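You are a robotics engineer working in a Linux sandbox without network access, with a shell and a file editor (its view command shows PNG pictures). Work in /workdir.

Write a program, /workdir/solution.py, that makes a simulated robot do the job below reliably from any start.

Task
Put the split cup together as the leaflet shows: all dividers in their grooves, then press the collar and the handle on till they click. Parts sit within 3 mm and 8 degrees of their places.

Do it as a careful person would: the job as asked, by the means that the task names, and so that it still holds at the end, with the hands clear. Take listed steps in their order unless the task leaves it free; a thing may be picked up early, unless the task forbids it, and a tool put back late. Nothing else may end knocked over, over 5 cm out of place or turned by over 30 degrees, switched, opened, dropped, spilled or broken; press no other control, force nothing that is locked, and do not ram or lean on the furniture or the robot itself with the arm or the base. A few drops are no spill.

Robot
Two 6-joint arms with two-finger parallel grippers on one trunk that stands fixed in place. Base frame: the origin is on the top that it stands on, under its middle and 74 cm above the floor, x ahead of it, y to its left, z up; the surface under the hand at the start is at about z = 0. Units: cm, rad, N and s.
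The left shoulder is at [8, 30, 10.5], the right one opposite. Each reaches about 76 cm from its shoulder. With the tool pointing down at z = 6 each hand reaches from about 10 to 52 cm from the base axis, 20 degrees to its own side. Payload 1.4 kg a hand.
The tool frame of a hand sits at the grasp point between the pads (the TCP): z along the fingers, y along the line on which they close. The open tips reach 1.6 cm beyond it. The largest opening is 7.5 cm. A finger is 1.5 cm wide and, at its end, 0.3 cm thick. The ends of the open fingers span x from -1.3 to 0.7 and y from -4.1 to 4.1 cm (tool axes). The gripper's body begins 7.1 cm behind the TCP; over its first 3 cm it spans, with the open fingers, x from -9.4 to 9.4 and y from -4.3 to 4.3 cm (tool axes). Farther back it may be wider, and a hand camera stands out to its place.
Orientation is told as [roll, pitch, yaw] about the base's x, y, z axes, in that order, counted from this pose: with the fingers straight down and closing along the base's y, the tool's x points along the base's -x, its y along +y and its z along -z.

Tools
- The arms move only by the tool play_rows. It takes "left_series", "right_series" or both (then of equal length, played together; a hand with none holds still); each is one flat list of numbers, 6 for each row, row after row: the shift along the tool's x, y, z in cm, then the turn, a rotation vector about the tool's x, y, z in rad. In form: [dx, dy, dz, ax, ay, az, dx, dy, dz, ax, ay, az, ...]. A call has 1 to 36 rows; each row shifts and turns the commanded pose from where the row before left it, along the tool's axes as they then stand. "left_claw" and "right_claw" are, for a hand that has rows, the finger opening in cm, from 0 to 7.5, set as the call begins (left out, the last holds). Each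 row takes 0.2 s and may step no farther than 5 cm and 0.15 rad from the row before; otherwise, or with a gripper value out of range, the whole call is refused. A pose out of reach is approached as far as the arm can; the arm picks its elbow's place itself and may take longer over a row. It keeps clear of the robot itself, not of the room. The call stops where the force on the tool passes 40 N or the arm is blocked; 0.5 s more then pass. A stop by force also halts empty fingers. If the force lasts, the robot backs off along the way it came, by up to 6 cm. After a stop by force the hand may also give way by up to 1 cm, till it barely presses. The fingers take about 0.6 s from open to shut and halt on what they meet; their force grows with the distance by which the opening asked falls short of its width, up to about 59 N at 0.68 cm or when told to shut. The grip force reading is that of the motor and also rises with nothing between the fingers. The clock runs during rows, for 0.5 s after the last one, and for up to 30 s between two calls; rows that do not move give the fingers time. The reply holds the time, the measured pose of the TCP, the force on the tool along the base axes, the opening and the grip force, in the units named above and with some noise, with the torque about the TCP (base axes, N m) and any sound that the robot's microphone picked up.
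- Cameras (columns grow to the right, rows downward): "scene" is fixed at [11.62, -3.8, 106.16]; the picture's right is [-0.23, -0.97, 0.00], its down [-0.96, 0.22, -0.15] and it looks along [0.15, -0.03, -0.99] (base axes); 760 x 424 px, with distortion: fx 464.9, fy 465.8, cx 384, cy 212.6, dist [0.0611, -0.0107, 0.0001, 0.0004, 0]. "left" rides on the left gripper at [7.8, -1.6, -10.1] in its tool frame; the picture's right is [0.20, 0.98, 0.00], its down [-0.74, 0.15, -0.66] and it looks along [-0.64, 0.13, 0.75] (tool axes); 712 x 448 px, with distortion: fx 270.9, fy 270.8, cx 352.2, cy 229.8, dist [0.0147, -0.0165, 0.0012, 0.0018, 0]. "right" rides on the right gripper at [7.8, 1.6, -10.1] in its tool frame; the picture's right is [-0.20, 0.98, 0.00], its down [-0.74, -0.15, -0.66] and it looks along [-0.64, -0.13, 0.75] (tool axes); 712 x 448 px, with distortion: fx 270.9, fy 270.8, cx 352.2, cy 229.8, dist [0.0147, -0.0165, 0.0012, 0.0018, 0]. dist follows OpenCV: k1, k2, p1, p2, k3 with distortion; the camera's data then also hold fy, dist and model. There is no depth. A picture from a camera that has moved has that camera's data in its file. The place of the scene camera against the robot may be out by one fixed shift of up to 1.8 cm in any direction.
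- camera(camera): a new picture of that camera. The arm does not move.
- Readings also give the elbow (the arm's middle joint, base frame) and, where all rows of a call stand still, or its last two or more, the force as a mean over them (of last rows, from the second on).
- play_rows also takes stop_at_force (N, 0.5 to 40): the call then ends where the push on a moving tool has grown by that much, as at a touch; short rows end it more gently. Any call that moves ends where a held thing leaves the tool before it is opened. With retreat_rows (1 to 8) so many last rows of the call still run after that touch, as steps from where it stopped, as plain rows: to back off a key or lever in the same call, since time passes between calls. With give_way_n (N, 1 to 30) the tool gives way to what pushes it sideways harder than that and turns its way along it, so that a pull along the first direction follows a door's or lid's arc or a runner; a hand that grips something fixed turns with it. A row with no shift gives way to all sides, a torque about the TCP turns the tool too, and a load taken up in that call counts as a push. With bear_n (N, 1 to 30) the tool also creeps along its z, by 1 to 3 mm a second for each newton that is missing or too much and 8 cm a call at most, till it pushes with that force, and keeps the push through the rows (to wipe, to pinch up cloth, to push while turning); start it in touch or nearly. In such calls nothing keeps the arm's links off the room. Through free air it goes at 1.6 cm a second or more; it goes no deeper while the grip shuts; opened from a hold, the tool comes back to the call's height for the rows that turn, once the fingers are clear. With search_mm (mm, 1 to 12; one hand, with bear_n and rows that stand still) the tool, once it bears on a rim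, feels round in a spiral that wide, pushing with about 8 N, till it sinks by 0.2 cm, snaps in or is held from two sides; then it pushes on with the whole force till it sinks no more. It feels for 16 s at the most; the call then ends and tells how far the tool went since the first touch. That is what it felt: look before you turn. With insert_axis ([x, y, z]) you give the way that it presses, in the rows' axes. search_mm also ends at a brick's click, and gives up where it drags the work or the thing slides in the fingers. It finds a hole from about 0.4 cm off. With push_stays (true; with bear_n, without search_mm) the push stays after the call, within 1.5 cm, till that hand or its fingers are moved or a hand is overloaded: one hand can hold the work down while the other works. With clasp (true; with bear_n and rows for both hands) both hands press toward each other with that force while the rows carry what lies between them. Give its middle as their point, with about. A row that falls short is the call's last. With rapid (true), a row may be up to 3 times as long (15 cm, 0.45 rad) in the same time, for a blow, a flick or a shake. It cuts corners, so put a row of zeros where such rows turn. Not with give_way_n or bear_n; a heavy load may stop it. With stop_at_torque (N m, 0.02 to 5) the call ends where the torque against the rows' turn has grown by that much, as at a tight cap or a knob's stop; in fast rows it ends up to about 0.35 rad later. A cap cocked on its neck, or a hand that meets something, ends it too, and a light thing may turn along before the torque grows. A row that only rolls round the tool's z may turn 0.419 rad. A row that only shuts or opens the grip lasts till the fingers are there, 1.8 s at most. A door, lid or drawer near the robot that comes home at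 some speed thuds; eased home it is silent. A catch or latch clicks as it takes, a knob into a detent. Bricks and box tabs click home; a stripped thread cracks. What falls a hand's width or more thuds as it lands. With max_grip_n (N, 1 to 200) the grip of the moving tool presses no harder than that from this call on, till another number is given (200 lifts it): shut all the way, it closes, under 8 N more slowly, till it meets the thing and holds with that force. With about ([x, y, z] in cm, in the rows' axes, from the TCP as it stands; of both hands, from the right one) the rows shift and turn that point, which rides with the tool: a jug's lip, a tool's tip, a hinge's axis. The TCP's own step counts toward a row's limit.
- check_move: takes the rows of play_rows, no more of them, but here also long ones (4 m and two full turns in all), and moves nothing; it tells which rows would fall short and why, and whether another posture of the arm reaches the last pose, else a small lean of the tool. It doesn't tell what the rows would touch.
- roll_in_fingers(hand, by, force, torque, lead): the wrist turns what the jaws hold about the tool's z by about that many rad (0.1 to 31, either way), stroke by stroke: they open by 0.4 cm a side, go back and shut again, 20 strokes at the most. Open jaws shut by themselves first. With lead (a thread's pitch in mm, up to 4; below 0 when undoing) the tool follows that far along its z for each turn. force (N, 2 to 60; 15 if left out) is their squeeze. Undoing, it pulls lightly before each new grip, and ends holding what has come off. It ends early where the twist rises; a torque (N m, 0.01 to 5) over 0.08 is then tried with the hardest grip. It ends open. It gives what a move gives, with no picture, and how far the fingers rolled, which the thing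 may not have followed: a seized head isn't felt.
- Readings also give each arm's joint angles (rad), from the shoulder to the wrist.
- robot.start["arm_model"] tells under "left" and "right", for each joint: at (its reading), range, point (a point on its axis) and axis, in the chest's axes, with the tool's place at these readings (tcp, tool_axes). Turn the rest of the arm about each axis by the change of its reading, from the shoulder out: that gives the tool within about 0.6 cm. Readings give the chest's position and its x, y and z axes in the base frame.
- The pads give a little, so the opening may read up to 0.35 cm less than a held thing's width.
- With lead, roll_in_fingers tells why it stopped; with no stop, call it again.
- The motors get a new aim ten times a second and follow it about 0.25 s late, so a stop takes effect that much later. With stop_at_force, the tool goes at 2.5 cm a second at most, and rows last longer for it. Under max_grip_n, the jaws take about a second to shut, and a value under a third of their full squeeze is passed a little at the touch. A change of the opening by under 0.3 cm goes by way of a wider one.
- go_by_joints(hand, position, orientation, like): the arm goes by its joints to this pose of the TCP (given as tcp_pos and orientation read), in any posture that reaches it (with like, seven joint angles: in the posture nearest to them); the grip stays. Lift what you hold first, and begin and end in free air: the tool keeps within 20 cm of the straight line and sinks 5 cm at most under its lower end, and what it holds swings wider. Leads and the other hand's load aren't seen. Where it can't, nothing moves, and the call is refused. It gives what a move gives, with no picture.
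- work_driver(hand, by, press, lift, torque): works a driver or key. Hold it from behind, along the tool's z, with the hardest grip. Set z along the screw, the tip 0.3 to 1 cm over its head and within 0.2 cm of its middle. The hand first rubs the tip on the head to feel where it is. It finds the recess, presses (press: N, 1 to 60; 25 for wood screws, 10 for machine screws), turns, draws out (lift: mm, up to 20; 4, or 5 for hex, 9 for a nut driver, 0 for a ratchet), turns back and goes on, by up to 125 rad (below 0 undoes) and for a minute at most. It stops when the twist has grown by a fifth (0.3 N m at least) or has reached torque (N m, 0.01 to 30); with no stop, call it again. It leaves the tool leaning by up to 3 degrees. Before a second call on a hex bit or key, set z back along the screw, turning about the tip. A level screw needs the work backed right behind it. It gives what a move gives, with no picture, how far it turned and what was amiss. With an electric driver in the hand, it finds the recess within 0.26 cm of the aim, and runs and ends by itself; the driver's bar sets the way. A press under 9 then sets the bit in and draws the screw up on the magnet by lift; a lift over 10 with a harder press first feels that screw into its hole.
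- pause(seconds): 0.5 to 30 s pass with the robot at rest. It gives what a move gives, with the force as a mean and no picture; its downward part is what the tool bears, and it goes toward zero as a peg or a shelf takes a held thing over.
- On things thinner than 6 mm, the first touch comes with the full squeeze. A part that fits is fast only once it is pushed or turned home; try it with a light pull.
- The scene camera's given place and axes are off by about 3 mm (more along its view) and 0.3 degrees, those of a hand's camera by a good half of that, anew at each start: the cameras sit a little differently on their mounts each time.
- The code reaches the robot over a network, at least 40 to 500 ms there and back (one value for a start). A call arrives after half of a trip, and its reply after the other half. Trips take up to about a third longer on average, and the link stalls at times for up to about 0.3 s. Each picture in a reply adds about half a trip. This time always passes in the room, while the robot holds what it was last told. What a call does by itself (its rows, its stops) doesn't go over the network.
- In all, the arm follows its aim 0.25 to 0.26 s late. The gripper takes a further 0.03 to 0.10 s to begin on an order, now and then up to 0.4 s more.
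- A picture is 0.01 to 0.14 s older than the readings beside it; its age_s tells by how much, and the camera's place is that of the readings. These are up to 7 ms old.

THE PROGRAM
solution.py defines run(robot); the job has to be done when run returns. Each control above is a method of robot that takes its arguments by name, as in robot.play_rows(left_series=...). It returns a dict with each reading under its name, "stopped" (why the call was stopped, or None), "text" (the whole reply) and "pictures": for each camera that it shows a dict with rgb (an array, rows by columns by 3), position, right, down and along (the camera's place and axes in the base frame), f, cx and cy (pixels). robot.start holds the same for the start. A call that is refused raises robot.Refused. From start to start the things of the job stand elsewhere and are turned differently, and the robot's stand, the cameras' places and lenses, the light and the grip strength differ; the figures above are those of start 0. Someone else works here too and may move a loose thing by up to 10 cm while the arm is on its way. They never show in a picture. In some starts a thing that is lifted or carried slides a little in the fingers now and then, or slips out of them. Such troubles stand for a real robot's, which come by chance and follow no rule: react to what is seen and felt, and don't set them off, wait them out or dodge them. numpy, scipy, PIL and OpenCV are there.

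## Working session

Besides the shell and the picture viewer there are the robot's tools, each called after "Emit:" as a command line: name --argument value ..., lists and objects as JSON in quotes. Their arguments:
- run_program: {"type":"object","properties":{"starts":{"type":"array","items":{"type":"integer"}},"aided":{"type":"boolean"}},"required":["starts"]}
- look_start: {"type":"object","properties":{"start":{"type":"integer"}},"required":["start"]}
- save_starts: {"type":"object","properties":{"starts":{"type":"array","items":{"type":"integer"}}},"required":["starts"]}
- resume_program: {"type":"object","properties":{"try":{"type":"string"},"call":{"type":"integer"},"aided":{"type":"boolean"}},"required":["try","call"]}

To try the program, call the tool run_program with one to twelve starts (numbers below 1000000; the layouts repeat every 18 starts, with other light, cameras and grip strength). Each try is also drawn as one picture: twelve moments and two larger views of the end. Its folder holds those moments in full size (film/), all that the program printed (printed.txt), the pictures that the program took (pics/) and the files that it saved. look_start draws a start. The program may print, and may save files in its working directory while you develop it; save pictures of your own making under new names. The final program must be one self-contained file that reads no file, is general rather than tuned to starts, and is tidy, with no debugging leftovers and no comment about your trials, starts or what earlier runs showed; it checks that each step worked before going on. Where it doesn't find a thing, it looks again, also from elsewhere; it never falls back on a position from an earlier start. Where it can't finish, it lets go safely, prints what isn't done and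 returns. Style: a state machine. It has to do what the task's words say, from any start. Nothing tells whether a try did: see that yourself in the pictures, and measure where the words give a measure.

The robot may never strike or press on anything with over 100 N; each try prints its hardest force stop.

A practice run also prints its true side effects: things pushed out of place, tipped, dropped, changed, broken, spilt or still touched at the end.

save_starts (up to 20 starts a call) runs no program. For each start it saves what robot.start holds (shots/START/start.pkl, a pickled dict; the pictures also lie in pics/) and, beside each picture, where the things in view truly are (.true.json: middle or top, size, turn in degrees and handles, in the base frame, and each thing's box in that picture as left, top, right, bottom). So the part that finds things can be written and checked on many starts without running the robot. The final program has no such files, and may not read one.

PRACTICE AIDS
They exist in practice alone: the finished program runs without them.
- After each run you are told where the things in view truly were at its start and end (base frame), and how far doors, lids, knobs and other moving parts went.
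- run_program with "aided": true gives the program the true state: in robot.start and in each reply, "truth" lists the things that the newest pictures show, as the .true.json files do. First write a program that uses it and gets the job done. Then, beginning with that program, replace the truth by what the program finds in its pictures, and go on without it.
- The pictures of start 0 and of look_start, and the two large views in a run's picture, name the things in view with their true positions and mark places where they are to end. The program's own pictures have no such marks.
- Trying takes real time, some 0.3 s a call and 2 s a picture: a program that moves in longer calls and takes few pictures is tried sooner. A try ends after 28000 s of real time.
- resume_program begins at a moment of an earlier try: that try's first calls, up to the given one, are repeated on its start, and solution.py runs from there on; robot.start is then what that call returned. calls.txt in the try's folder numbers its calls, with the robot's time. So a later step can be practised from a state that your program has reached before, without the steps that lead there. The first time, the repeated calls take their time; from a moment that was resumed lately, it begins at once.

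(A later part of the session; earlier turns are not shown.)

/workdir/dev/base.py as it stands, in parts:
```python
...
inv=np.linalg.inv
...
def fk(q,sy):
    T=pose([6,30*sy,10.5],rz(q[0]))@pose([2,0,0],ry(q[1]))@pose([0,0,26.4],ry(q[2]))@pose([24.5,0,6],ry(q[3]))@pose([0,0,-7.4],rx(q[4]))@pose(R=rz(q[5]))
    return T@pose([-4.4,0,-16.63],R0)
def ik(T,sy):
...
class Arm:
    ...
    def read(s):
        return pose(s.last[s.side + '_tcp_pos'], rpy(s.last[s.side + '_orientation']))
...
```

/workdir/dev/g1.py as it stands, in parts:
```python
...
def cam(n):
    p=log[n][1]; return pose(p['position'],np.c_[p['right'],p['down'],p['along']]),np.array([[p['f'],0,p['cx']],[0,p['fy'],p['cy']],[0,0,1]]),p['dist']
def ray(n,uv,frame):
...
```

```bash
mkdir -p /workdir/src && cd /workdir/src && cat > a_math.py <<'EOF'
"""Assembles the split cup: dividers into their grooves, then the collar, then the handle.

The arms' readings are off by some degrees, so every fine move is steered by the hand cameras:
solid models of the parts are fitted to the edges in the pictures. Lengths are in cm, angles in rad.
"""
from dataclasses import dataclass, field

import cv2
import numpy as np
from numpy import pi, radians
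from numpy.linalg import inv, norm
from scipy.spatial import ConvexHull


# ---------------------------------------------------------------- rigid motions

def rot(vector):
    return cv2.Rodrigues(np.array(vector, float))[0]


def rx(angle):
    return rot([angle, 0, 0])


def ry(angle):
    return rot([0, angle, 0])


def rz(angle):
    return rot([0, 0, angle])


def rotvec(R):
    skew = np.array([R[2, 1] - R[1, 2], R[0, 2] - R[2, 0], R[1, 0] - R[0, 1]]) / 2
    sine, cosine = norm(skew), (np.trace(R) - 1) / 2
    if sine < 1e-6:
        return skew if cosine > 0 else cv2.Rodrigues(np.array(R))[0].ravel()
    return skew / sine * np.arctan2(sine, cosine)


def pose(p=(0, 0, 0), R=np.eye(3)):
    T = np.eye(4)
    T[:3, :3], T[:3, 3] = R, p
    return T


def apply(T, points):
    return np.asarray(points, float) @ T[:3, :3].T + T[:3, 3]


def shifted(T, by):
    return pose(T[:3, 3] + by, T[:3, :3])


def nudge(T, twist):
    """T moved by a shift and a turn along its own axes."""
    return T @ pose(twist[:3], rot(twist[3:]))


def twist_between(A, B):
    D = inv(A) @ B
    return np.r_[D[:3, 3], rotvec(D[:3, :3])]


def blend(A, B, share):
    return nudge(A, twist_between(A, B) * share)


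def adjoint(T):
    R, (x, y, z) = T[:3, :3], T[:3, 3]
    return np.block([[R, np.array([[0, -z, y], [z, 0, -x], [-y, x, 0]]) @ R], [np.zeros((3, 3)), R]])


def spread(shift, turn):
    """Covariance of a pose from the standard deviations along and about its axes."""
    return np.diag(np.r_[np.broadcast_to(shift, 3), np.broadcast_to(turn, 3)] ** 2)


def carry_spread(cov, source, target):
    """The covariance of the frame `source`, told in the frame `target` that is fixed to it."""
    A = adjoint(inv(target) @ source)
    return A @ cov @ A.T


def yaw_of(T):
    return np.arctan2(T[1, 0], T[0, 0])


def unit(v):
    return v / (norm(v, axis=-1, keepdims=True) + 1e-12)


EOF
cat > b_solid.py <<'EOF'
# ---------------------------------------------------------------- solids

def box(x0, x1, y0, y1, z0, z1):
    return np.array([[x, y, z] for x in (x0, x1) for y in (y0, y1) for z in (z0, z1)], float)


def prism(outline, axis, low, high):
    """A convex outline in the two other axes, drawn out along `axis`."""
    return np.vstack([np.insert(np.array(outline, float), axis, level, axis=1) for level in (low, high)])


def mirrored(piece, axis):
    return piece * np.where(np.arange(3) == axis, -1, 1)


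class Solid:
    """A union of convex pieces, with points along its edges.

    `shade` names the picture channel in which the solid stands out from what lies behind it.
    With `creases`, edges between a face that looks up and a darker side face count too.
    """

    def __init__(self, pieces, shade=None, creases=False, step=0.25):
        self.pieces, self.shade, self.creases = pieces, shade, creases
        self.corners = np.vstack(pieces)
        self.middle = (self.corners.min(0) + self.corners.max(0)) / 2
        self.radius = norm(self.corners - self.middle, axis=1).max()
        hulls = [ConvexHull(piece) for piece in pieces]
        faces = [np.unique(hull.equations.round(6) + 0.0, axis=0) for hull in hulls]
        most = max(map(len, faces))
        self.planes = np.array([np.vstack([f] + [f[:1]] * (most - len(f))) for f in faces])
        self._sample_edges(hulls, step)

    def _sample_edges(self, hulls, step):
        rows, first = [], 0
        for hull in hulls:
            for a, neighbours in enumerate(hull.neighbors):
                for b in neighbours[neighbours > a]:
                    na, nb = hull.equations[a, :3], hull.equations[b, :3]
                    if na @ nb < 0.999:
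                        i, j = np.intersect1d(hull.simplices[a], hull.simplices[b])
                        count = max(1, round(norm(hull.points[i] - hull.points[j]) / step))
                        rows += [(first + i, first + j, (k + 0.5) / count, *na, *nb) for k in range(count)]
            first += len(hull.points)
        rows = np.array(rows)
        start, end = self.corners[rows[:, 0].astype(int)], self.corners[rows[:, 1].astype(int)]
        points, na, nb = start + (end - start) * rows[:, 2:3], rows[:, 3:6], rows[:, 6:9]
        cosine = np.sum(na * nb, axis=1, keepdims=True)
        free = ((self.distance(points + 0.02 * unit(nb - cosine * na) - 0.002 * na) > 0)
                & (self.distance(points + 0.02 * unit(na - cosine * nb) - 0.002 * nb) > 0))
        self.points, self.tangents = points[free], unit(end - start)[free]
        self.normals = np.stack([na, nb], axis=1)[free]
        self.rows = rows[free]

    def distance(self, points):
        """A lower bound of each point's distance to the solid; negative inside."""
        levels = points @ self.planes[..., :3].reshape(-1, 3).T + self.planes[..., 3].ravel()
        return levels.reshape(len(points), *self.planes.shape[:2]).max(2).min(1)

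    def hides(self, eye, points, grow=0.0):
        """Which of the points the solid hides from the eye (all in the solid's frame)."""
        rays = points - eye
        nearest = np.clip(rays @ (self.middle - eye) / np.sum(rays ** 2, axis=1), 0, 1)
        close = norm(eye + rays * nearest[:, None] - self.middle, axis=1) < self.radius + grow + 0.1
        hidden = np.zeros(len(points), bool)
        if close.any():
            level = self.planes[..., :3] @ eye + self.planes[..., 3] - grow
            rate = (rays[close] @ self.planes[..., :3].reshape(-1, 3).T).reshape(-1, *level.shape)
            at = -level / np.where(np.abs(rate) < 1e-9, 1e-9, rate)
            enter = np.where(rate <= -1e-9, at, 0).max(2)
            leave = np.where(rate > -1e-9, at, 1).min(2)
            hidden[close] = (np.minimum(leave, 1) - enter > 1e-4).any(1)
        return hidden


EOF
cat > d_view.py <<'EOF'
# ---------------------------------------------------------------- pictures

@dataclass
class Fit:
    pose: np.ndarray
    cov: np.ndarray
    share: float
    count: int
    misfit: float = 0.0


class View:
    """One picture. Poses are given in the camera's frame; `frame` is the camera's pose as read."""

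    EDGE = 0.012

    def __init__(self, picture):
        self.rgb = picture["rgb"]
        self.size = np.array(self.rgb.shape[1::-1])
        axes = np.c_[picture["right"], picture["down"], picture["along"]]
        self.frame = pose(picture["position"], rot(rotvec(axes)))
        self.focal = np.array([picture["f"], picture.get("fy", picture["f"])])
        self.centre = np.array([picture["cx"], picture["cy"]])
        self.dist = np.array(picture.get("dist", np.zeros(5)), float)
        r, g, b = np.moveaxis(self.rgb.astype(np.float32), 2, 0)
        grey = 0.3 * r + 0.5 * g + 0.2 * b
        self.level = cv2.GaussianBlur(grey, (0, 0), 2.5) + 0.15 * float(np.median(grey))
        self.channels = {"light": grey, "dark": -grey, "teal": (g + b) / 2 - r, "pink": (r + b) / 2 - g}
        self.blockers = []
        self._responses = {}

    def project(self, points):
        x, y = np.moveaxis(points[..., :2] / np.maximum(points[..., 2:], 1e-3), -1, 0)
        k1, k2, p1, p2, k3 = self.dist
        r2 = np.minimum(x * x + y * y, 3.0)
        gain = 1 + r2 * (k1 + r2 * (k2 + r2 * k3))
        u = x * gain + 2 * p1 * x * y + p2 * (r2 + 2 * x * x)
        v = y * gain + p1 * (r2 + 2 * y * y) + 2 * p2 * x * y
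        return np.stack([u, v], axis=-1) * self.focal + self.centre

    def rays(self, pixels):
        K = np.array([[self.focal[0], 0, self.centre[0]], [0, self.focal[1], self.centre[1]], [0, 0, 1]])
        flat = cv2.undistortPoints(np.array(pixels, float).reshape(-1, 1, 2), K, self.dist)[:, 0]
        return np.c_[flat, np.ones(len(flat))]

    def open_to_view(self, points, others=(), border=3):
        """Which points lie in the picture and are not behind the hand or the other solids."""
        pixels = self.project(points)
        seen = (points[:, 2] > 1) & np.all((pixels > border) & (pixels < self.size - 1 - border), axis=1)
        for solid, T, grow in [*self.blockers, *others]:
            back = inv(T)
            seen[seen] = ~solid.hides(back[:3, 3], apply(back, points[seen]), grow)
        return seen

    def edges(self, solid, T, others=(), stride=1):
        """The solid's visible edge points: indices, pixels, and normals toward the falling channel."""
        eye = inv(T)[:3, 3]
        facing = np.einsum("nkj,nj->nk", solid.normals, unit(eye - solid.points))
        outline = (facing[:, 0] > 0) != (facing[:, 1] > 0)
        rise = solid.normals[:, 0, 2] - solid.normals[:, 1, 2]
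        crease = (facing.min(1) > 0.12) & (solid.normals[:, :, 2].max(1) > 0.95) & (np.abs(rise) > 0.9)
        index = np.flatnonzero(outline | (crease & solid.creases))[::stride]
        index = index[self.open_to_view(apply(T, solid.points[index]), others)]
        outward = unit(solid.normals[index].sum(1))
        index = index[~solid.hides(eye, solid.points[index] + 0.01 * outward)]
        points = solid.points[index]
        side = np.where(rise[index, None] > 0, solid.normals[index, 1], solid.normals[index, 0])
        away = np.where(outline[index, None], solid.normals[index].sum(1), side)
        pixels = self.project(apply(T, points))
        along = self.project(apply(T, points + 0.01 * solid.tangents[index])) - pixels
        across = unit(along)[:, ::-1] * [1, -1]
        sign = np.sum((self.project(apply(T, points + 0.01 * away)) - pixels) * across, axis=1)
        long_enough = norm(along, axis=1) > 0.002 * self.focal[0] / norm(eye - points, axis=1)
        return index[long_enough], pixels[long_enough], (across * np.sign(sign)[:, None])[long_enough]

    def measure(self, shade, pixels, across, reach):
        """Offset and strength of the best edge within `reach` pixels along each normal."""
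        offsets = np.arange(-reach - 1.5, reach + 1.6, 0.5)
        sideways = across[:, ::-1] * [1, -1]
        grid = pixels[:, None] + offsets[:, None] * across[:, None]
        profile = sum(cv2.remap(self.channels[shade], (grid + s * sideways[:, None]).astype(np.float32), None,
                                cv2.INTER_CUBIC, borderMode=cv2.BORDER_REPLICATE) for s in (-1, 0, 1)) / 3
        fall = (profile[:, :-4] + profile[:, 1:-3] - profile[:, 3:-1] - profile[:, 4:]) / 3
        level = cv2.remap(self.level, grid[:, 3:-3].astype(np.float32), None, cv2.INTER_LINEAR,
                          borderMode=cv2.BORDER_REPLICATE)
        before, at, after = fall[:, :-2], fall[:, 1:-1], fall[:, 2:]
        contrast = np.where((at >= before) & (at > after), at / level, 0)
        merit = np.minimum(contrast, 0.15) * np.exp(-0.5 * (offsets[3:-3] / (0.8 * reach)) ** 2)
        best = np.arange(len(pixels)), merit.argmax(1)
        curve = np.minimum(before[best] - 2 * at[best] + after[best], -1e-6)
        fine = np.clip(0.5 * (before[best] - after[best]) / curve, -0.5, 0.5)
        return offsets[3:-3][best[1]] + 0.5 * fine, contrast[best]

    def _linearise(self, members, T, others, reach):
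        rows = []
        for solid, place in members:
            rest = [(s, T @ p, 0.0) for s, p in members if p is not place]
            index, pixels, across = self.edges(solid, T @ place, [*others, *rest])
            if len(index):
                offset, strength = self.measure(solid.shade, pixels, across, reach)
                rows.append(np.c_[apply(place, solid.points[index]), across,
                                  pixels + across * offset[:, None], strength])
        return np.vstack(rows) if rows else np.zeros((0, 8))

    def fit(self, members, prior, cov, start=None, others=(), reaches=(6, 4, 2.5, 1.5)):
        """Fits a rigid group of (solid, place) to the picture, weighed against the prior pose."""
        T, weight = prior if start is None else start, inv(cov)
        result = Fit(T, cov, 0.0, 0)
        for reach in reaches:
            rows = self._linearise(members, T, others, reach)
            if len(rows) < 8:
                return Fit(T, cov, 0.0, len(rows))
            points, across, target, strength = rows[:, :3], rows[:, 3:5], rows[:, 5:7], rows[:, 7]
            trust = np.clip((strength - self.EDGE) / 0.06, 0, 1)
            for width in reach * np.array([0.8, 0.55, 0.4, 0.3]):
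                seen = apply(T, points)
                error = np.sum((target - self.project(seen)) * across, axis=1)
                pull = np.c_[across * self.focal, -np.sum(across * self.focal * seen[:, :2], axis=1) / seen[:, 2]]
                pull = pull / seen[:, 2:] @ T[:3, :3]
                jacobian = np.c_[pull, np.cross(points, pull)]
                w = trust / (1 + (error / width) ** 2) ** 2 / (1.0 + 0.3 * reach) ** 2
                normal = jacobian.T @ (jacobian * w[:, None]) + weight
                away = twist_between(prior, T)
                T = nudge(T, np.linalg.solve(normal, jacobian.T @ (w * error) - weight @ away))
            hit = np.clip((strength - self.EDGE) / 0.02, 0, 1) * np.exp(-0.5 * (error / 0.9) ** 2)
            result = Fit(T, inv(normal), float(hit.mean()), len(rows), float(away @ weight @ away))
        return result

    def _response(self, shade, scale):
        """How well each place of the reduced picture suits an edge, for 16 directions."""
        if (shade, scale) not in self._responses:
            smooth = cv2.GaussianBlur(self.channels[shade], (0, 0), 0.8)
            gx, gy = (cv2.Sobel(smooth, cv2.CV_32F, *d) / (8 * self.level) for d in ((1, 0), (0, 1)))
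            size = np.hypot(gx, gy) + 1e-6
            maps = []
            for angle in np.arange(16) * pi / 8:
                agree = np.clip(-(gx * np.cos(angle) + gy * np.sin(angle)) / size, 0, 1) ** 6
                wide = cv2.dilate((agree * np.clip((size - self.EDGE) / 0.05, 0, 1)).astype(np.float32),
                                  np.ones((scale + 1, scale + 1)))
                maps.append(cv2.GaussianBlur(wide, (0, 0), 0.6 * scale)[::scale, ::scale])
            self._responses[shade, scale] = np.pad(np.array(maps), ((0, 0), (64, 64), (64, 64)))
        return self._responses[shade, scale]

    def slide(self, members, T, reach, others=(), scale=2, stride=3):
        """Slides the group's outline over the picture; gives the best score and the pose turned there."""
        half = min(int(reach / scale), 63)
        total, count, middle = 0.0, 0, []
        for solid, place in members:
            _, pixels, across = self.edges(solid, T @ place, others, stride)
            windows = np.lib.stride_tricks.sliding_window_view(
                self._response(solid.shade, scale), (2 * half + 1, 2 * half + 1), axis=(1, 2))
            u, v = (np.round(pixels / scale).astype(int) + 64 - half).T
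            direction = np.round(np.arctan2(across[:, 1], across[:, 0]) * 8 / pi).astype(int) % 16
            total = total + windows[direction, v, u].sum(0)
            count += len(pixels)
            middle += list(pixels)
        if count < 8:
            return 0.0, T
        v, u = np.unravel_index(np.argmax(total), total.shape)
        middle = np.mean(middle, axis=0)
        a, b = unit(self.rays([middle, middle + scale * np.array([u - half, v - half])]))
        return total[v, u] / (count + 8), pose(R=rot(np.cross(a, b))) @ T


EOF
cd ../dev; cat > fitlib.py <<'EOF'
import pickle
for f in ['a_math','b_solid','d_view']: exec(open(f'/workdir/src/{f}.py').read())
np.set_printoptions(precision=3, suppress=True, linewidth=170)
def overlay(v,items,box=None,z=3,gain=1.3):
    pts=[]
    for s,T,oth in items:
        i,px,ac=v.edges(s,T,oth)
        if len(i): 
            off,st=v.measure(s.shade,px,ac,2); pts.append(np.c_[px,ac,off,st])
    pts=np.vstack(pts)
    c=((pts[:,:2].min(0)+pts[:,:2].max(0))/2).astype(int); w,h=box
    im=cv2.copyMakeBorder(v.rgb[:,:,::-1],400,400,400,400,0)[c[1]+400-h//2:c[1]+400+h//2,c[0]+400-w//2:c[0]+400+w//2]
    im=np.clip(cv2.resize(im,None,fx=z,fy=z,interpolation=cv2.INTER_CUBIC)*gain,0,255).astype(np.uint8)
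    for x,y,a,b,off,st in pts:
        p=(int((x-c[0]+w//2+.5)*z),int((y-c[1]+h//2+.5)*z))
        cv2.circle(im,p,1,(0,255,0) if st>0.02 and abs(off)<0.8 else (0,0,255),-1)
    return im[::-1,::-1]
def tile(a,cols,out):
    a=list(a)
    while len(a)%cols:a.append(a[0]*0)
    cv2.imwrite(out,np.vstack([np.hstack(a[j:j+cols]) for j in range(0,len(a),cols)]))
EOF
cat > m0.py <<'EOF'
def cup_pieces(L=4.3,W=4.5,t=0.3,H=7.0,r=0.45,pitch=1.6,g=0.4,depth=0.3,top=6.4,ch=0.15,floor=0.3,lx0=4.7,lx1=6.4,lw=0.85,lz0=3.0,lz1=5.3,hw=0.5,hx=5.55):
    k=0.293*r
    end=prism([(L-t,-W+t),(L-k,-W+k),(L,-W+r),(L,W-r),(L-k,W-k),(L-t,W-t)],2,0,H)
    side=prism([(-L+t,W-t),(-L+k,W-k),(-L+r,W),(L-r,W),(L-k,W-k),(L-t,W-t)],2,0,H)
    P=[end,mirrored(end,0),side,mirrored(side,1),box(-L+t,L-t,-W+t,W-t,0,floor)]
    for i in range(-2,3):
        a,b=(i-.5)*pitch+g/2,(i+.5)*pitch-g/2
        rib=prism([(a,floor),(b,floor),(b,top-2*ch),(b-ch,top),(a+ch,top),(a,top-2*ch)],0,L-t-depth,L-t)
        P+=[rib,mirrored(rib,0)]
    P+=[box(L,hx-hw,-lw,lw,lz0,lz1),box(hx+hw,lx1,-lw,lw,lz0,lz1),box(hx-hw,hx+hw,hw,lw,lz0,lz1),box(hx-hw,hx+hw,-lw,-hw,lz0,lz1)]
    return P
def div_pieces(H,w=3.95,t=0.15,body=6.6,tw=1.6,c=0.2):
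    return [prism([(-w+c,0),(w-c,0),(w,c),(w,body-.1),(w-.1,body),(-w+.1,body),(-w,body-.1),(-w,c)],1,-t,t),prism([(-tw,body),(tw,body),(tw,H-.3),(tw-.3,H),(-tw+.3,H),(-tw,H-.3)],1,-t,t)]
def finger_pieces():
    tip=np.vstack([box(-0.4,0.9,0,0.25,1.5,1.6),box(-3.3,0.9,0,0.75,-1.4,-1.3)])
    mid=np.vstack([box(-3.3,0.9,0,0.75,-1.4,-1.3),box(-6.8,0.9,0,2.3,-5.1,-5.0)])
    root=np.vstack([box(-6.8,0.9,0,2.3,-5.1,-5.0),box(-9.4,0.9,0,2.3,-7.1,-6.9)])
    return [tip,mid,root]
FING=Solid(finger_pieces()); FING2=Solid([mirrored(p,1) for p in finger_pieces()]); PALM=Solid([box(-9.4,1.2,-5,5,-10,-6.2)])
def mkview(l):
    v=View(l[1]); v.tool=inv(v.frame)@l[3]; o=l[4]/2
    v.blockers=[(FING,v.tool@pose([0,o,0]),0.3),(FING2,v.tool@pose([0,-o,0]),0.3),(PALM,v.tool,0.1)]
    return v
EOF
cat > f1.py <<'EOF'
from fitlib import *
exec(open('m0.py').read())
import time
log={l[0]:l for l in pickle.load(open('../runs/003_start8/log.pkl','rb'))}
cup=Solid(cup_pieces(),'light',True); print(len(cup.points))
W=pose([29.5,-8,1.8],rz(-pi/2)); I=np.eye(4)
ims=[];res={}
for n in log:
    if not (n.startswith('cup') or n in('pre','han_0','div_d','div_e')): continue
    v=mkview(log[n]); t=time.time()
    T0=inv(v.frame)@W
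    c=[]
    for a in (-.06,0,.06):
      for s in (.95,1,1.05):
        T=pose(R=rot(unit(T0[:3,3])*a))@T0; T[:3,3]*=s
        c.append(v.slide([(cup,I)],T,40))
    sc,T=max(c,key=lambda x:x[0])
    f=v.fit([(cup,I)],T0,spread(3,.2),T,reaches=(6,4,4,2.5,2.5,1.5))
    res[n]=f.pose
    tool=W@inv(f.pose)@v.tool
    print(n,round(sc,2),round(f.share,2),f.count,tool[:3,3]-log[n][3][:3,3],np.degrees(rotvec(tool[:3,:3]@log[n][3][:3,:3].T)),round(time.time()-t,2))
    if n in('cup_c','cup_i','cup_l','cup_f'): ims.append(overlay(v,[(cup,f.pose,())],(230,200)))
tile(ims,2,'/tmp/a.png'); pickle.dump(res,open('cupfits.pkl','wb'))
EOF
python3 f1.py
```

```text
1508
div_d 0.56 0.48 569 [ 0.93   0.375 -1.088] [ 0.334 -1.578 -1.253] 0.4
div_e 0.54 0.65 537 [0.239 0.446 0.149] [ 2.982 -0.85  -1.363] 0.29
cup_a 0.65 0.72 573 [-0.142  1.014  0.306] [ 1.807 -3.489  2.152] 0.29
cup_b 0.44 0.71 347 [-0.36   1.292  0.204] [ 3.739 -2.355  2.275] 0.27
cup_c 0.55 0.46 572 [-0.477  1.152  0.417] [ 9.551 -2.931  2.098] 0.42
cup_d 0.66 0.67 516 [-0.343  1.422  0.078] [ 2.372 -2.808  2.392] 0.43
cup_e 0.6 0.6 563 [-0.3    0.844  0.024] [ 3.521 -3.208  2.363] 0.34
cup_f 0.56 0.57 657 [-0.219  0.576  0.237] [ 3.31  -2.143  2.873] 0.36
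cup_h 0.54 0.57 437 [-0.156  0.803  0.215] [ 1.965 -1.199  2.342] 0.33
cup_i 0.58 0.7 365 [-0.389  0.697  0.34 ] [ 2.225 -4.15   2.076] 0.3
cup_k 0.67 0.64 545 [ 0.429  1.459 -0.225] [ 3.349 -2.559  3.162] 0.31
cup_l 0.56 0.64 373 [0.011 1.092 0.311] [ 2.117 -3.557  2.634] 0.29
han_0 0.58 0.53 161 [ 1.715 -2.21   4.236] [-2.96  -4.295  1.116] 0.33
pre 0.56 0.72 452 [0.061 0.603 0.666] [ 1.112 -4.669  1.385] 0.28
```

View /tmp/a.png

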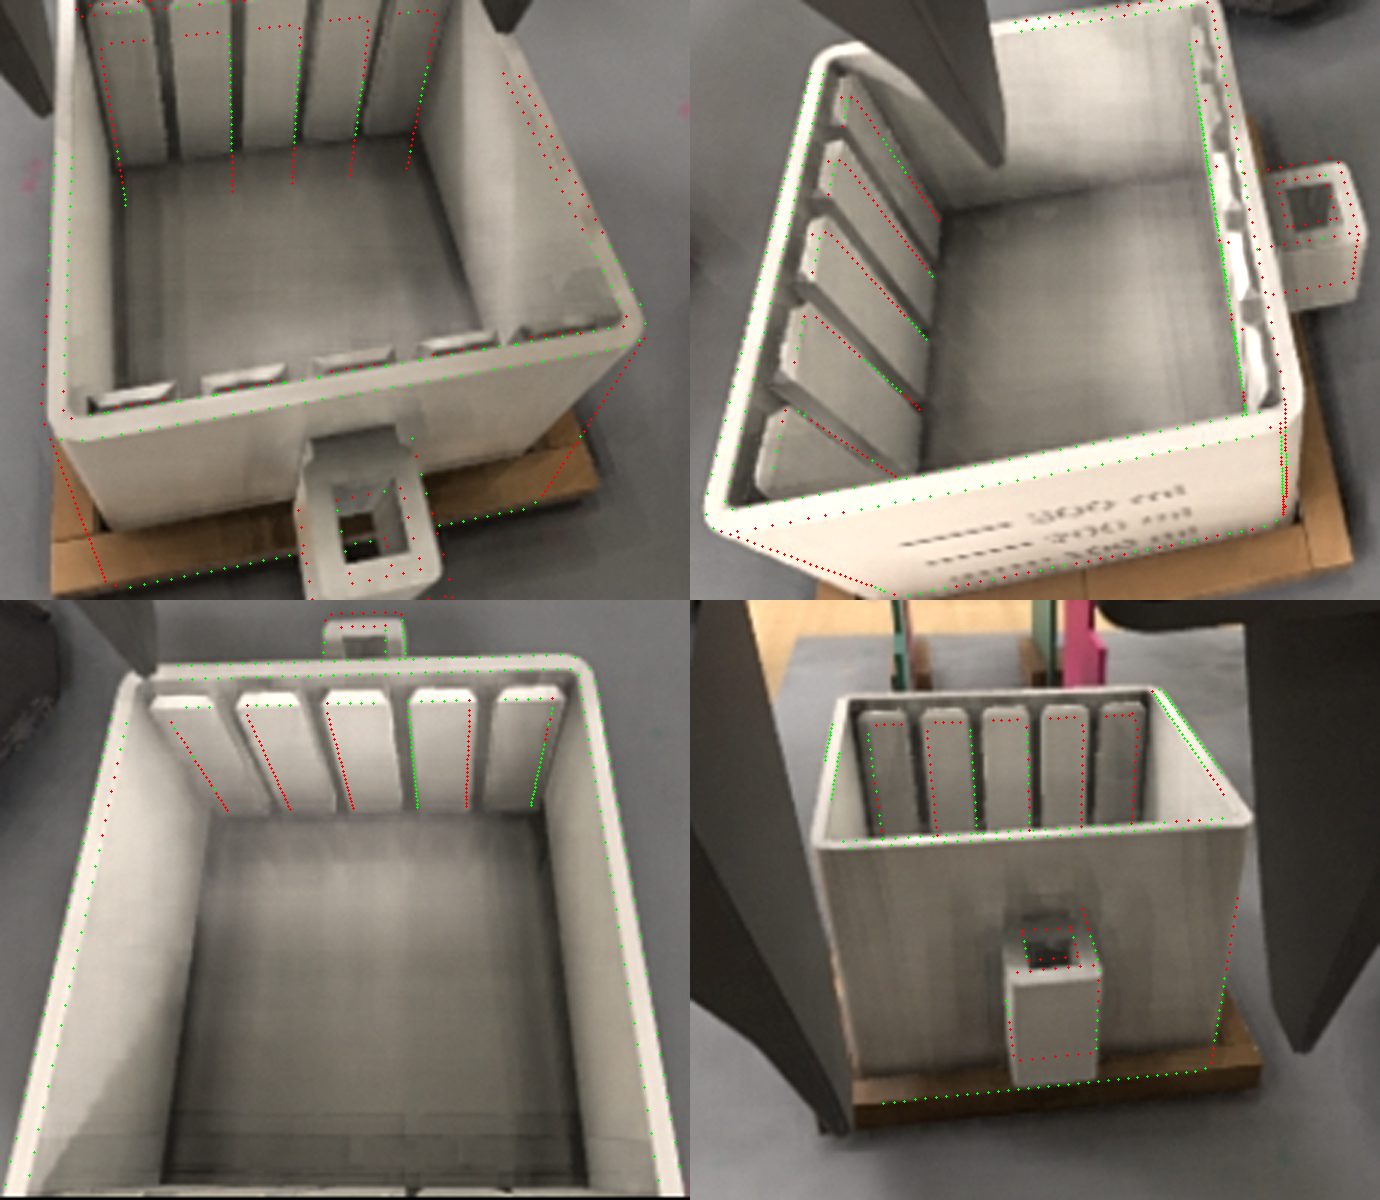

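```bash
cd /workdir/src && python3 - <<'EOF'
s=open('b_solid.py').read()
s=s.replace('''    With `creases`, edges between a face that looks up and a darker side face count too.''','''    With `creases`, edges between a well lit face and a shaded one count too.''')
s=s.replace('''        self._sample_edges(hulls, step)

''','''        self._sample_edges(hulls, step)
        self.lighter = self._light(0) - self._light(1) if creases else np.zeros(len(self.points))

''',1)
s=s.replace('self.pieces, self.shade, self.creases = pieces, shade, creases','self.pieces, self.shade = pieces, shade')
s=s.replace('''    def distance(self, points):''','''    def _light(self, face):
        """The share of the sky's light that falls on one of the two faces beside each edge point."""
        mine, other = self.normals[:, face], self.normals[:, 1 - face]
        spots = self.points + 0.01 * mine - 0.12 * unit(other - mine * np.sum(mine * other, axis=1)[:, None])
        sky = [rz(k * pi / 6) @ ry(slant) @ [0, 0, 1] for k in range(12) for slant in (0.4, 0.9, 1.3)]
        return sum(np.clip(mine @ d, 0, 1) * ~self.hides(200 * d, spots) for d in sky) / sum(d[2] for d in sky)

    def distance(self, points):''')
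open('b_solid.py','w').write(s)
s=open('d_view.py').read()
s=s.replace('''        rise = solid.normals[:, 0, 2] - solid.normals[:, 1, 2]
        crease = (facing.min(1) > 0.12) & (solid.normals[:, :, 2].max(1) > 0.95) & (np.abs(rise) > 0.9)
        index = np.flatnonzero(outline | (crease & solid.creases))[::stride]''','''        crease = (facing.min(1) > 0) & (np.abs(solid.lighter) > 0.12)
        index = np.flatnonzero(outline | crease)[::stride]''')
s=s.replace("np.where(rise[index, None] > 0,","np.where(solid.lighter[index, None] > 0,")
s=s.replace('''        for solid, place in members:
            rest = [(s, T @ p, 0.0) for s, p in members if p is not place]
            index, pixels, across = self.edges(solid, T @ place, [*others, *rest])
            if len(index):
                offset, strength = self.measure(solid.shade, pixels, across, reach)
                rows.append(np.c_[apply(place, solid.points[index]), across,
                                  pixels + across * offset[:, None], strength])
        return np.vstack(rows) if rows else np.zeros((0, 8))
''','''        for solid, place, index, pixels, across in self.group_edges(members, T, others):
            offset, strength = self.measure(solid.shade, pixels, across, reach)
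            rows.append(np.c_[apply(place, solid.points[index]), across, pixels + across * offset[:, None], strength])
        return np.vstack(rows) if rows else np.zeros((0, 8))
''')
s=s.replace('''    def measure(self''','''    def group_edges(self, members, T, others=(), stride=1):
        for k, (solid, place) in enumerate(members):
            if solid.shade:
                rest = [(s, T @ p, 0.0) for s, p in members[:k] + members[k + 1:]]
                index, pixels, across = self.edges(solid, T @ place, [*others, *rest], stride)
                if len(index):
                    yield solid, place, index, pixels, across

    def measure(self''')
s=s.replace('''        for solid, place in members:
            _, pixels, across = self.edges(solid, T @ place, others, stride)
''','''        for solid, _, _, pixels, across in self.group_edges(members, T, others, stride):
''')
open('d_view.py','w').write(s)
EOF
cd ../dev; python3 - <<'EOF'
s=open('fitlib.py').read()
s=s.replace('''    for s,T,oth in items:
        i,px,ac=v.edges(s,T,oth)
        if len(i): 
''','''    for mem,T,oth in items:
        for s,_,i,px,ac in v.group_edges(mem,T,oth):
''')
s+='''
from scipy.optimize import least_squares
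def calibrate(build,params,free,views,poses,shade,creases,extra=[],reaches=(4,3,2.5,2,1.5),sig=0.3):
    """joint fit of the model's parameters and the poses"""
    params=dict(params);p0=dict(params)
    for reach in reaches:
        S=Solid(build(**params),shade,creases); data=[]
        for v,T in zip(views,poses):
            i,px,ac=v.edges(S,T,[(s,T@p,0) for s,p in extra]); off,st=v.measure(shade,px,ac,reach)
            k=st>0.02; data.append((S.rows[i[k]],(px+ac*off[:,None])[k],ac[k],np.sqrt(np.clip((st[k]-.012)/.06,0,1))))
        def res(x):
            p=dict(params); p.update({k:params[k]+x[j] for j,k in enumerate(free)}); V=np.vstack(build(**p)); out=[np.array([(p[k]-p0[k])/sig*.5 for k in free])]
            for j,(v,T,(r,tg,ac,w)) in enumerate(zip(views,poses,data)):
                P=V[r[:,0].astype(int)]*(1-r[:,2:3])+V[r[:,1].astype(int)]*r[:,2:3]
                out.append(w*np.sum((v.project(apply(nudge(T,x[len(free)+6*j:][:6]),P))-tg)*ac,1))
            return np.concatenate(out)
        r=least_squares(res,np.zeros(len(free)+6*len(views)),loss='cauchy',f_scale=0.3*reach,max_nfev=12,diff_step=None)
        params.update({k:params[k]+r.x[j] for j,k in enumerate(free)})
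        poses=[nudge(T,r.x[len(free)+6*j:][:6]) for j,T in enumerate(poses)]
        print(reach,round(np.median(np.abs(r.fun)),3),{k:round(float(params[k]),3) for k in free})
    return params,poses
def defaults(f):
    import inspect
    return {k:v.default for k,v in inspect.signature(f).parameters.items() if v.default is not inspect._empty}
'''
open('fitlib.py','w').write(s)
EOF
cat >> m0.py <<'EOF'
def nest_pieces(a=4.4,b=4.6,w=0.8,h=0.8):
    return [box(a,a+w,-b-w,b+w,0,h),box(-a-w,-a,-b-w,b+w,0,h),box(-a,a,b,b+w,0,h),box(-a,a,-b-w,-b,0,h)]
I=np.eye(4)
EOF
cat > f1.py <<'EOF'
from fitlib import *
exec(open('m0.py').read())
log={l[0]:l for l in pickle.load(open('../runs/003_start8/log.pkl','rb'))}
P=defaults(cup_pieces); P.update(top=6.6,pitch=1.66,lz0=2.6,lz1=5.1)
cup=Solid(cup_pieces(**P),'light',True); nest=Solid(nest_pieces())
W=pose([29.5,-8,1.8],rz(-pi/2))
names=[n for n in log if n.startswith('cup') or n in('pre','div_e')]
views=[mkview(log[n]) for n in names];poses=[]
mem=[(cup,I),(nest,I)]
for n,v in zip(names,views):
    T0=inv(v.frame)@W
    c=[]
    for a in (-.06,0,.06):
      for s in (.95,1,1.05):
        T=pose(R=rot(unit(T0[:3,3])*a))@T0; T[:3,3]*=s
        c.append(v.slide(mem,T,40))
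    f=max([v.fit(mem,T0,spread(3,.2),T,reaches=(6,4,4,2.5,2.5,1.5)) for sc,T in sorted(c,key=lambda x:-x[0])[:4]],key=lambda f:f.share)
    poses.append(f.pose)
P,poses=calibrate(cup_pieces,P,[k for k in P if k not in('W','H','floor')],views,poses,'light',True,[(nest,I)],reaches=(4,4,3,2.5,2,1.5))
cup=Solid(cup_pieces(**P),'light',True);mem=[(cup,I),(nest,I)];ims=[]
for n,v,T in zip(names,views,poses):
    f=v.fit(mem,T,spread(3,.2),reaches=(2.5,1.5))
    tool=W@inv(f.pose)@v.tool
    print(n,round(f.share,2),f.count,tool[:3,3]-log[n][3][:3,3],np.degrees(rotvec(tool[:3,:3]@log[n][3][:3,:3].T)),np.sqrt(np.diag(f.cov)))
    if n in('cup_c','cup_i','cup_l','cup_f'): ims.append(overlay(v,[(mem,f.pose,())],(230,200),gain=1.1))
tile(ims,2,'/tmp/a.png'); pickle.dump((P,dict(zip(names,poses))),open('cupfits.pkl','wb'))
EOF
python3 f1.py
```

```text
4 0.25 {'L': 4.315, 't': 0.317, 'r': 0.449, 'pitch': 1.666, 'g': 0.354, 'depth': 0.383, 'top': 6.566, 'ch': 0.093, 'lx0': 4.7, 'lx1': 6.393, 'lw': 0.888, 'lz0': 2.193, 'lz1': 5.021, 'hw': 0.49, 'hx': 5.509}
4 0.223 {'L': 4.306, 't': 0.316, 'r': 0.447, 'pitch': 1.67, 'g': 0.362, 'depth': 0.392, 'top': 6.559, 'ch': 0.062, 'lx0': 4.7, 'lx1': 6.379, 'lw': 0.89, 'lz0': 2.172, 'lz1': 5.002, 'hw': 0.492, 'hx': 5.496}
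3 0.208 {'L': 4.306, 't': 0.315, 'r': 0.446, 'pitch': 1.672, 'g': 0.364, 'depth': 0.395, 'top': 6.556, 'ch': 0.054, 'lx0': 4.7, 'lx1': 6.382, 'lw': 0.889, 'lz0': 2.171, 'lz1': 5.006, 'hw': 0.494, 'hx': 5.497}
2.5 0.199 {'L': 4.306, 't': 0.315, 'r': 0.447, 'pitch': 1.672, 'g': 0.365, 'depth': 0.395, 'top': 6.554, 'ch': 0.049, 'lx0': 4.7, 'lx1': 6.384, 'lw': 0.89, 'lz0': 2.172, 'lz1': 5.007, 'hw': 0.494, 'hx': 5.496}
2 0.192 {'L': 4.307, 't': 0.314, 'r': 0.448, 'pitch': 1.673, 'g': 0.365, 'depth': 0.396, 'top': 6.553, 'ch': 0.047, 'lx0': 4.7, 'lx1': 6.387, 'lw': 0.891, 'lz0': 2.176, 'lz1': 5.008, 'hw': 0.494, 'hx': 5.495}
1.5 0.181 {'L': 4.307, 't': 0.315, 'r': 0.449, 'pitch': 1.673, 'g': 0.366, 'depth': 0.396, 'top': 6.551, 'ch': 0.042, 'lx0': 4.7, 'lx1': 6.39, 'lw': 0.891, 'lz0': 2.181, 'lz1': 5.008, 'hw': 0.495, 'hx': 5.494}
div_e 0.79 639 [0.221 0.46  0.152] [ 2.931 -0.893 -1.312] [0.029 0.024 0.023 0.003 0.003 0.002]
cup_a 0.86 725 [-0.135  1.009  0.304] [ 1.816 -3.454  2.091] [0.022 0.014 0.022 0.002 0.003 0.002]
cup_b 0.86 445 [-0.4    1.403  0.14 ] [ 2.874 -2.826  2.03 ] [0.039 0.02  0.024 0.003 0.008 0.002]
cup_c 0.84 724 [-0.514  1.498  0.05 ] [ 2.632 -2.647  2.278] [0.013 0.013 0.016 0.003 0.002 0.001]
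cup_d 0.81 714 [-0.348  1.409  0.092] [ 2.4   -2.791  2.366] [0.024 0.016 0.021 0.003 0.003 0.002]
cup_e 0.85 782 [-0.289  0.945  0.009] [ 2.205 -3.243  2.304] [0.014 0.012 0.016 0.002 0.003 0.002]
cup_f 0.79 892 [-0.209  0.877  0.016] [ 2.05  -3.343  2.37 ] [0.013 0.014 0.016 0.002 0.003 0.002]
cup_h 0.88 629 [-0.351  0.743  0.194] [ 1.77  -3.847  2.358] [0.014 0.016 0.016 0.003 0.003 0.002]
cup_i 0.87 459 [-0.361  0.727  0.362] [ 2.111 -3.817  2.049] [0.027 0.021 0.025 0.004 0.006 0.002]
cup_k 0.88 652 [-0.051  1.054  0.317] [ 2.076 -3.764  2.008] [0.043 0.019 0.028 0.004 0.003 0.002]
cup_l 0.86 421 [-0.023  1.11   0.313] [ 2.006 -3.79   2.437] [0.064 0.027 0.024 0.005 0.004 0.003]
pre 0.9 555 [-0.016  0.588  0.684] [ 1.059 -4.933  1.09 ] [0.05  0.017 0.024 0.003 0.003 0.002]
```

View /tmp/a.png

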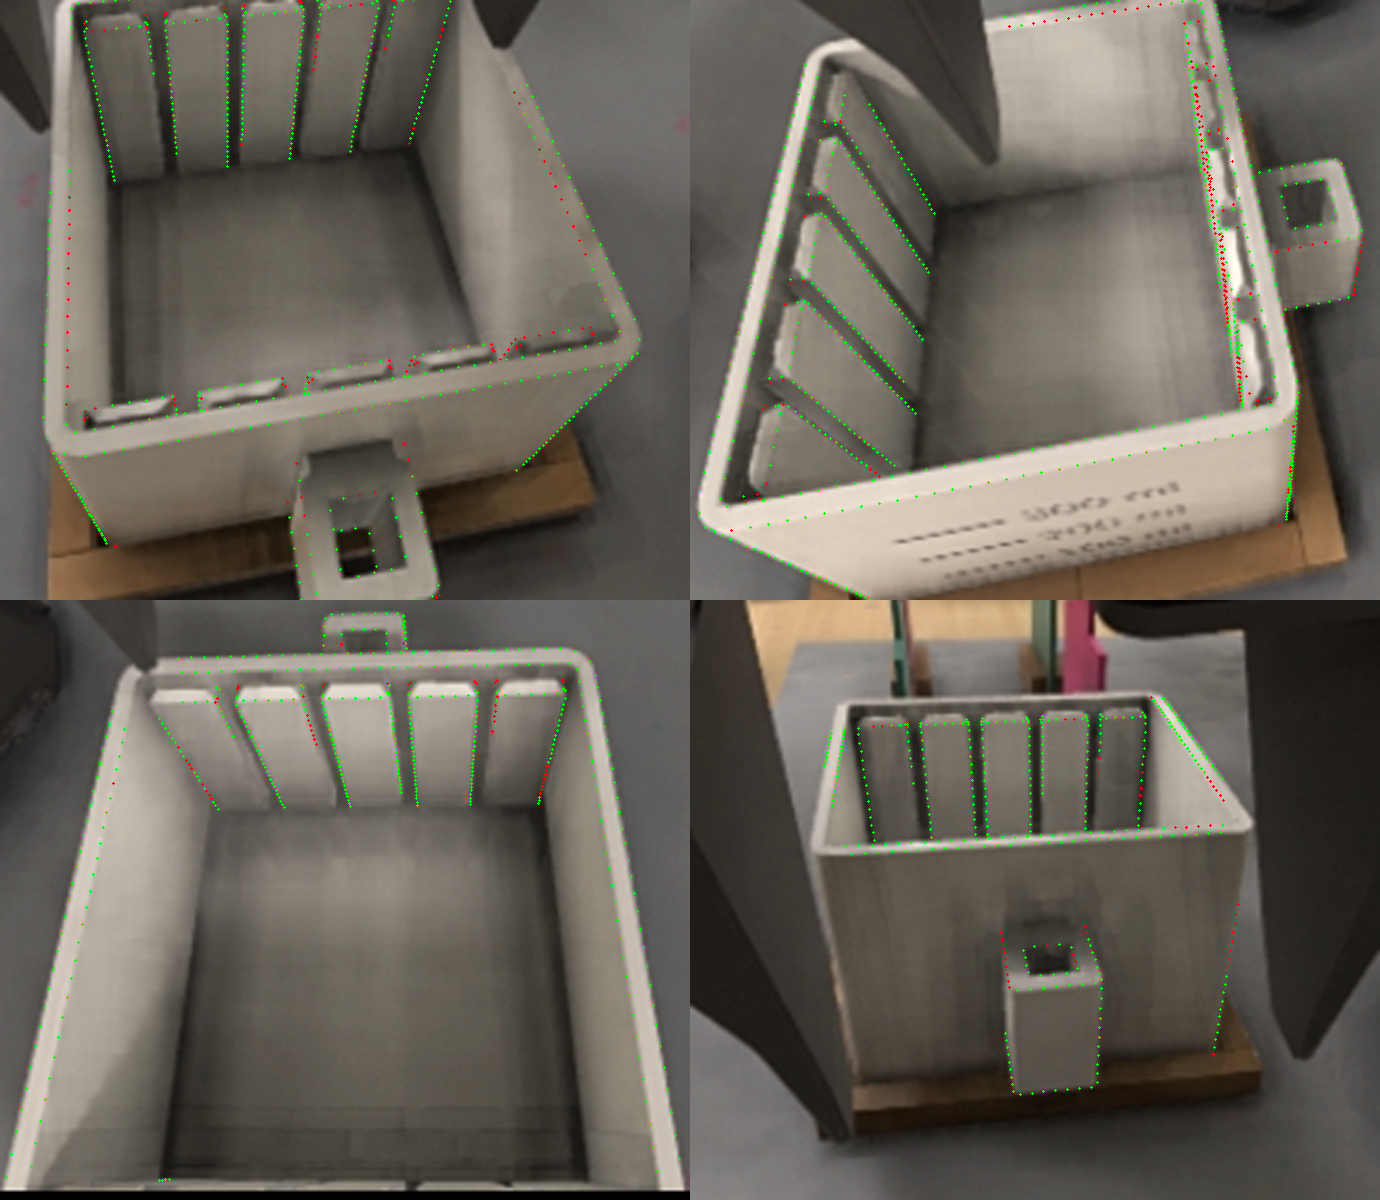

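```bash
cd /workdir/dev; cat > f2.py <<'EOF'
from base import ik,fk
from fitlib import *
exec(open('m0.py').read())
log={l[0]:l for l in pickle.load(open('../runs/003_start8/log.pkl','rb'))}
P,poses=pickle.load(open('cupfits.pkl','rb'))
W=pose([29.5,-8,1.8],rz(-pi/2))
names=[n for n in poses if n!='div_e']
V={n:mkview(log[n]) for n in log}
def res(x,show=False):
    out=[x[:6]/0.1*.1,x[6:9]/.2*.1,x[9:12]/.005*.1]
    for n in names:
        T=fk(ik(log[n][3],-1)+x[:6],-1)@nudge(inv(V[n].tool),x[6:12])@poses[n]
        e=twist_between(W,T)
        if show: print(n,e[:3],np.degrees(e[3:]))
        out.append(e*[1,1,1,15,15,15])
    return np.concatenate(out)
r=least_squares(res,np.zeros(12));print(np.degrees(r.x[:6]),r.x[6:]);res(r.x,True)
x=r.x
cams={n:fk(ik(log[n][3],-1)+x[:6],-1)@nudge(inv(V[n].tool),x[6:12]) for n in log if n[:3] in('cup','han','col')}
pickle.dump(cams,open('cams.pkl','wb'))
# rectified top views
ims=[]
def rect(n,F,z,half=(7.5,6),s=45):
    xs,ys=np.meshgrid(np.arange(-half[0],half[0],1/s),np.arange(half[1],-half[1],-1/s))
    px=V[n].project(apply(inv(cams[n])@F,np.stack([xs,ys,xs*0+z],-1))).astype(np.float32)
    im=np.clip(cv2.remap(V[n].rgb[:,:,::-1],px,None,cv2.INTER_CUBIC)*2.0,0,255).astype(np.uint8)
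    for a in range(-7,8):
        for b in range(-6,7): cv2.circle(im,(int((a+half[0])*s),int((half[1]-b)*s)),2 if a*b==0 else 1,(0,255,255),-1)
    return im
F=pose([44.1,-14,1.8],rz(radians(17)))
tile([rect(n,F,1.4) for n in ['col_0','col_2','col_4','col_5']],2,'/tmp/a.png')
F=pose([28.1,-26.8,1.8],rz(radians(144)))
tile([rect(n,F,1.6,(4,4),55) for n in ['han_0','han_1','han_2','han_3','han_4','han_5']],3,'/tmp/b.png')
EOF
python3 f2.py
```

```text
[ 1.698 -2.66   3.379 -4.68   0.237  0.645] [ 0.022  0.378 -0.166  0.001 -0.004 -0.004]
cup_a [-0.167  0.054  0.042] [-0.127  0.323  0.248]
cup_b [0.094 0.033 0.238] [-0.098  0.229  0.286]
cup_c [0.183 0.254 0.161] [0.143 0.388 0.082]
cup_d [0.129 0.216 0.037] [0.194 0.457 0.039]
cup_e [-0.079  0.165  0.339] [-0.212 -0.103  0.062]
cup_f [-0.003  0.157  0.091] [-0.19  -0.08   0.004]
cup_h [-0.084  0.096  0.064] [-0.646 -0.004  0.014]
cup_i [-0.028 -0.089 -0.199] [-0.758  0.026  0.337]
cup_k [-0.096 -0.008 -0.186] [-0.167  0.235  0.323]
cup_l [ 0.04   0.066 -0.205] [-0.084  0.144 -0.113]
pre [-0.195 -0.331 -0.399] [-0.542  0.251  0.914]
```

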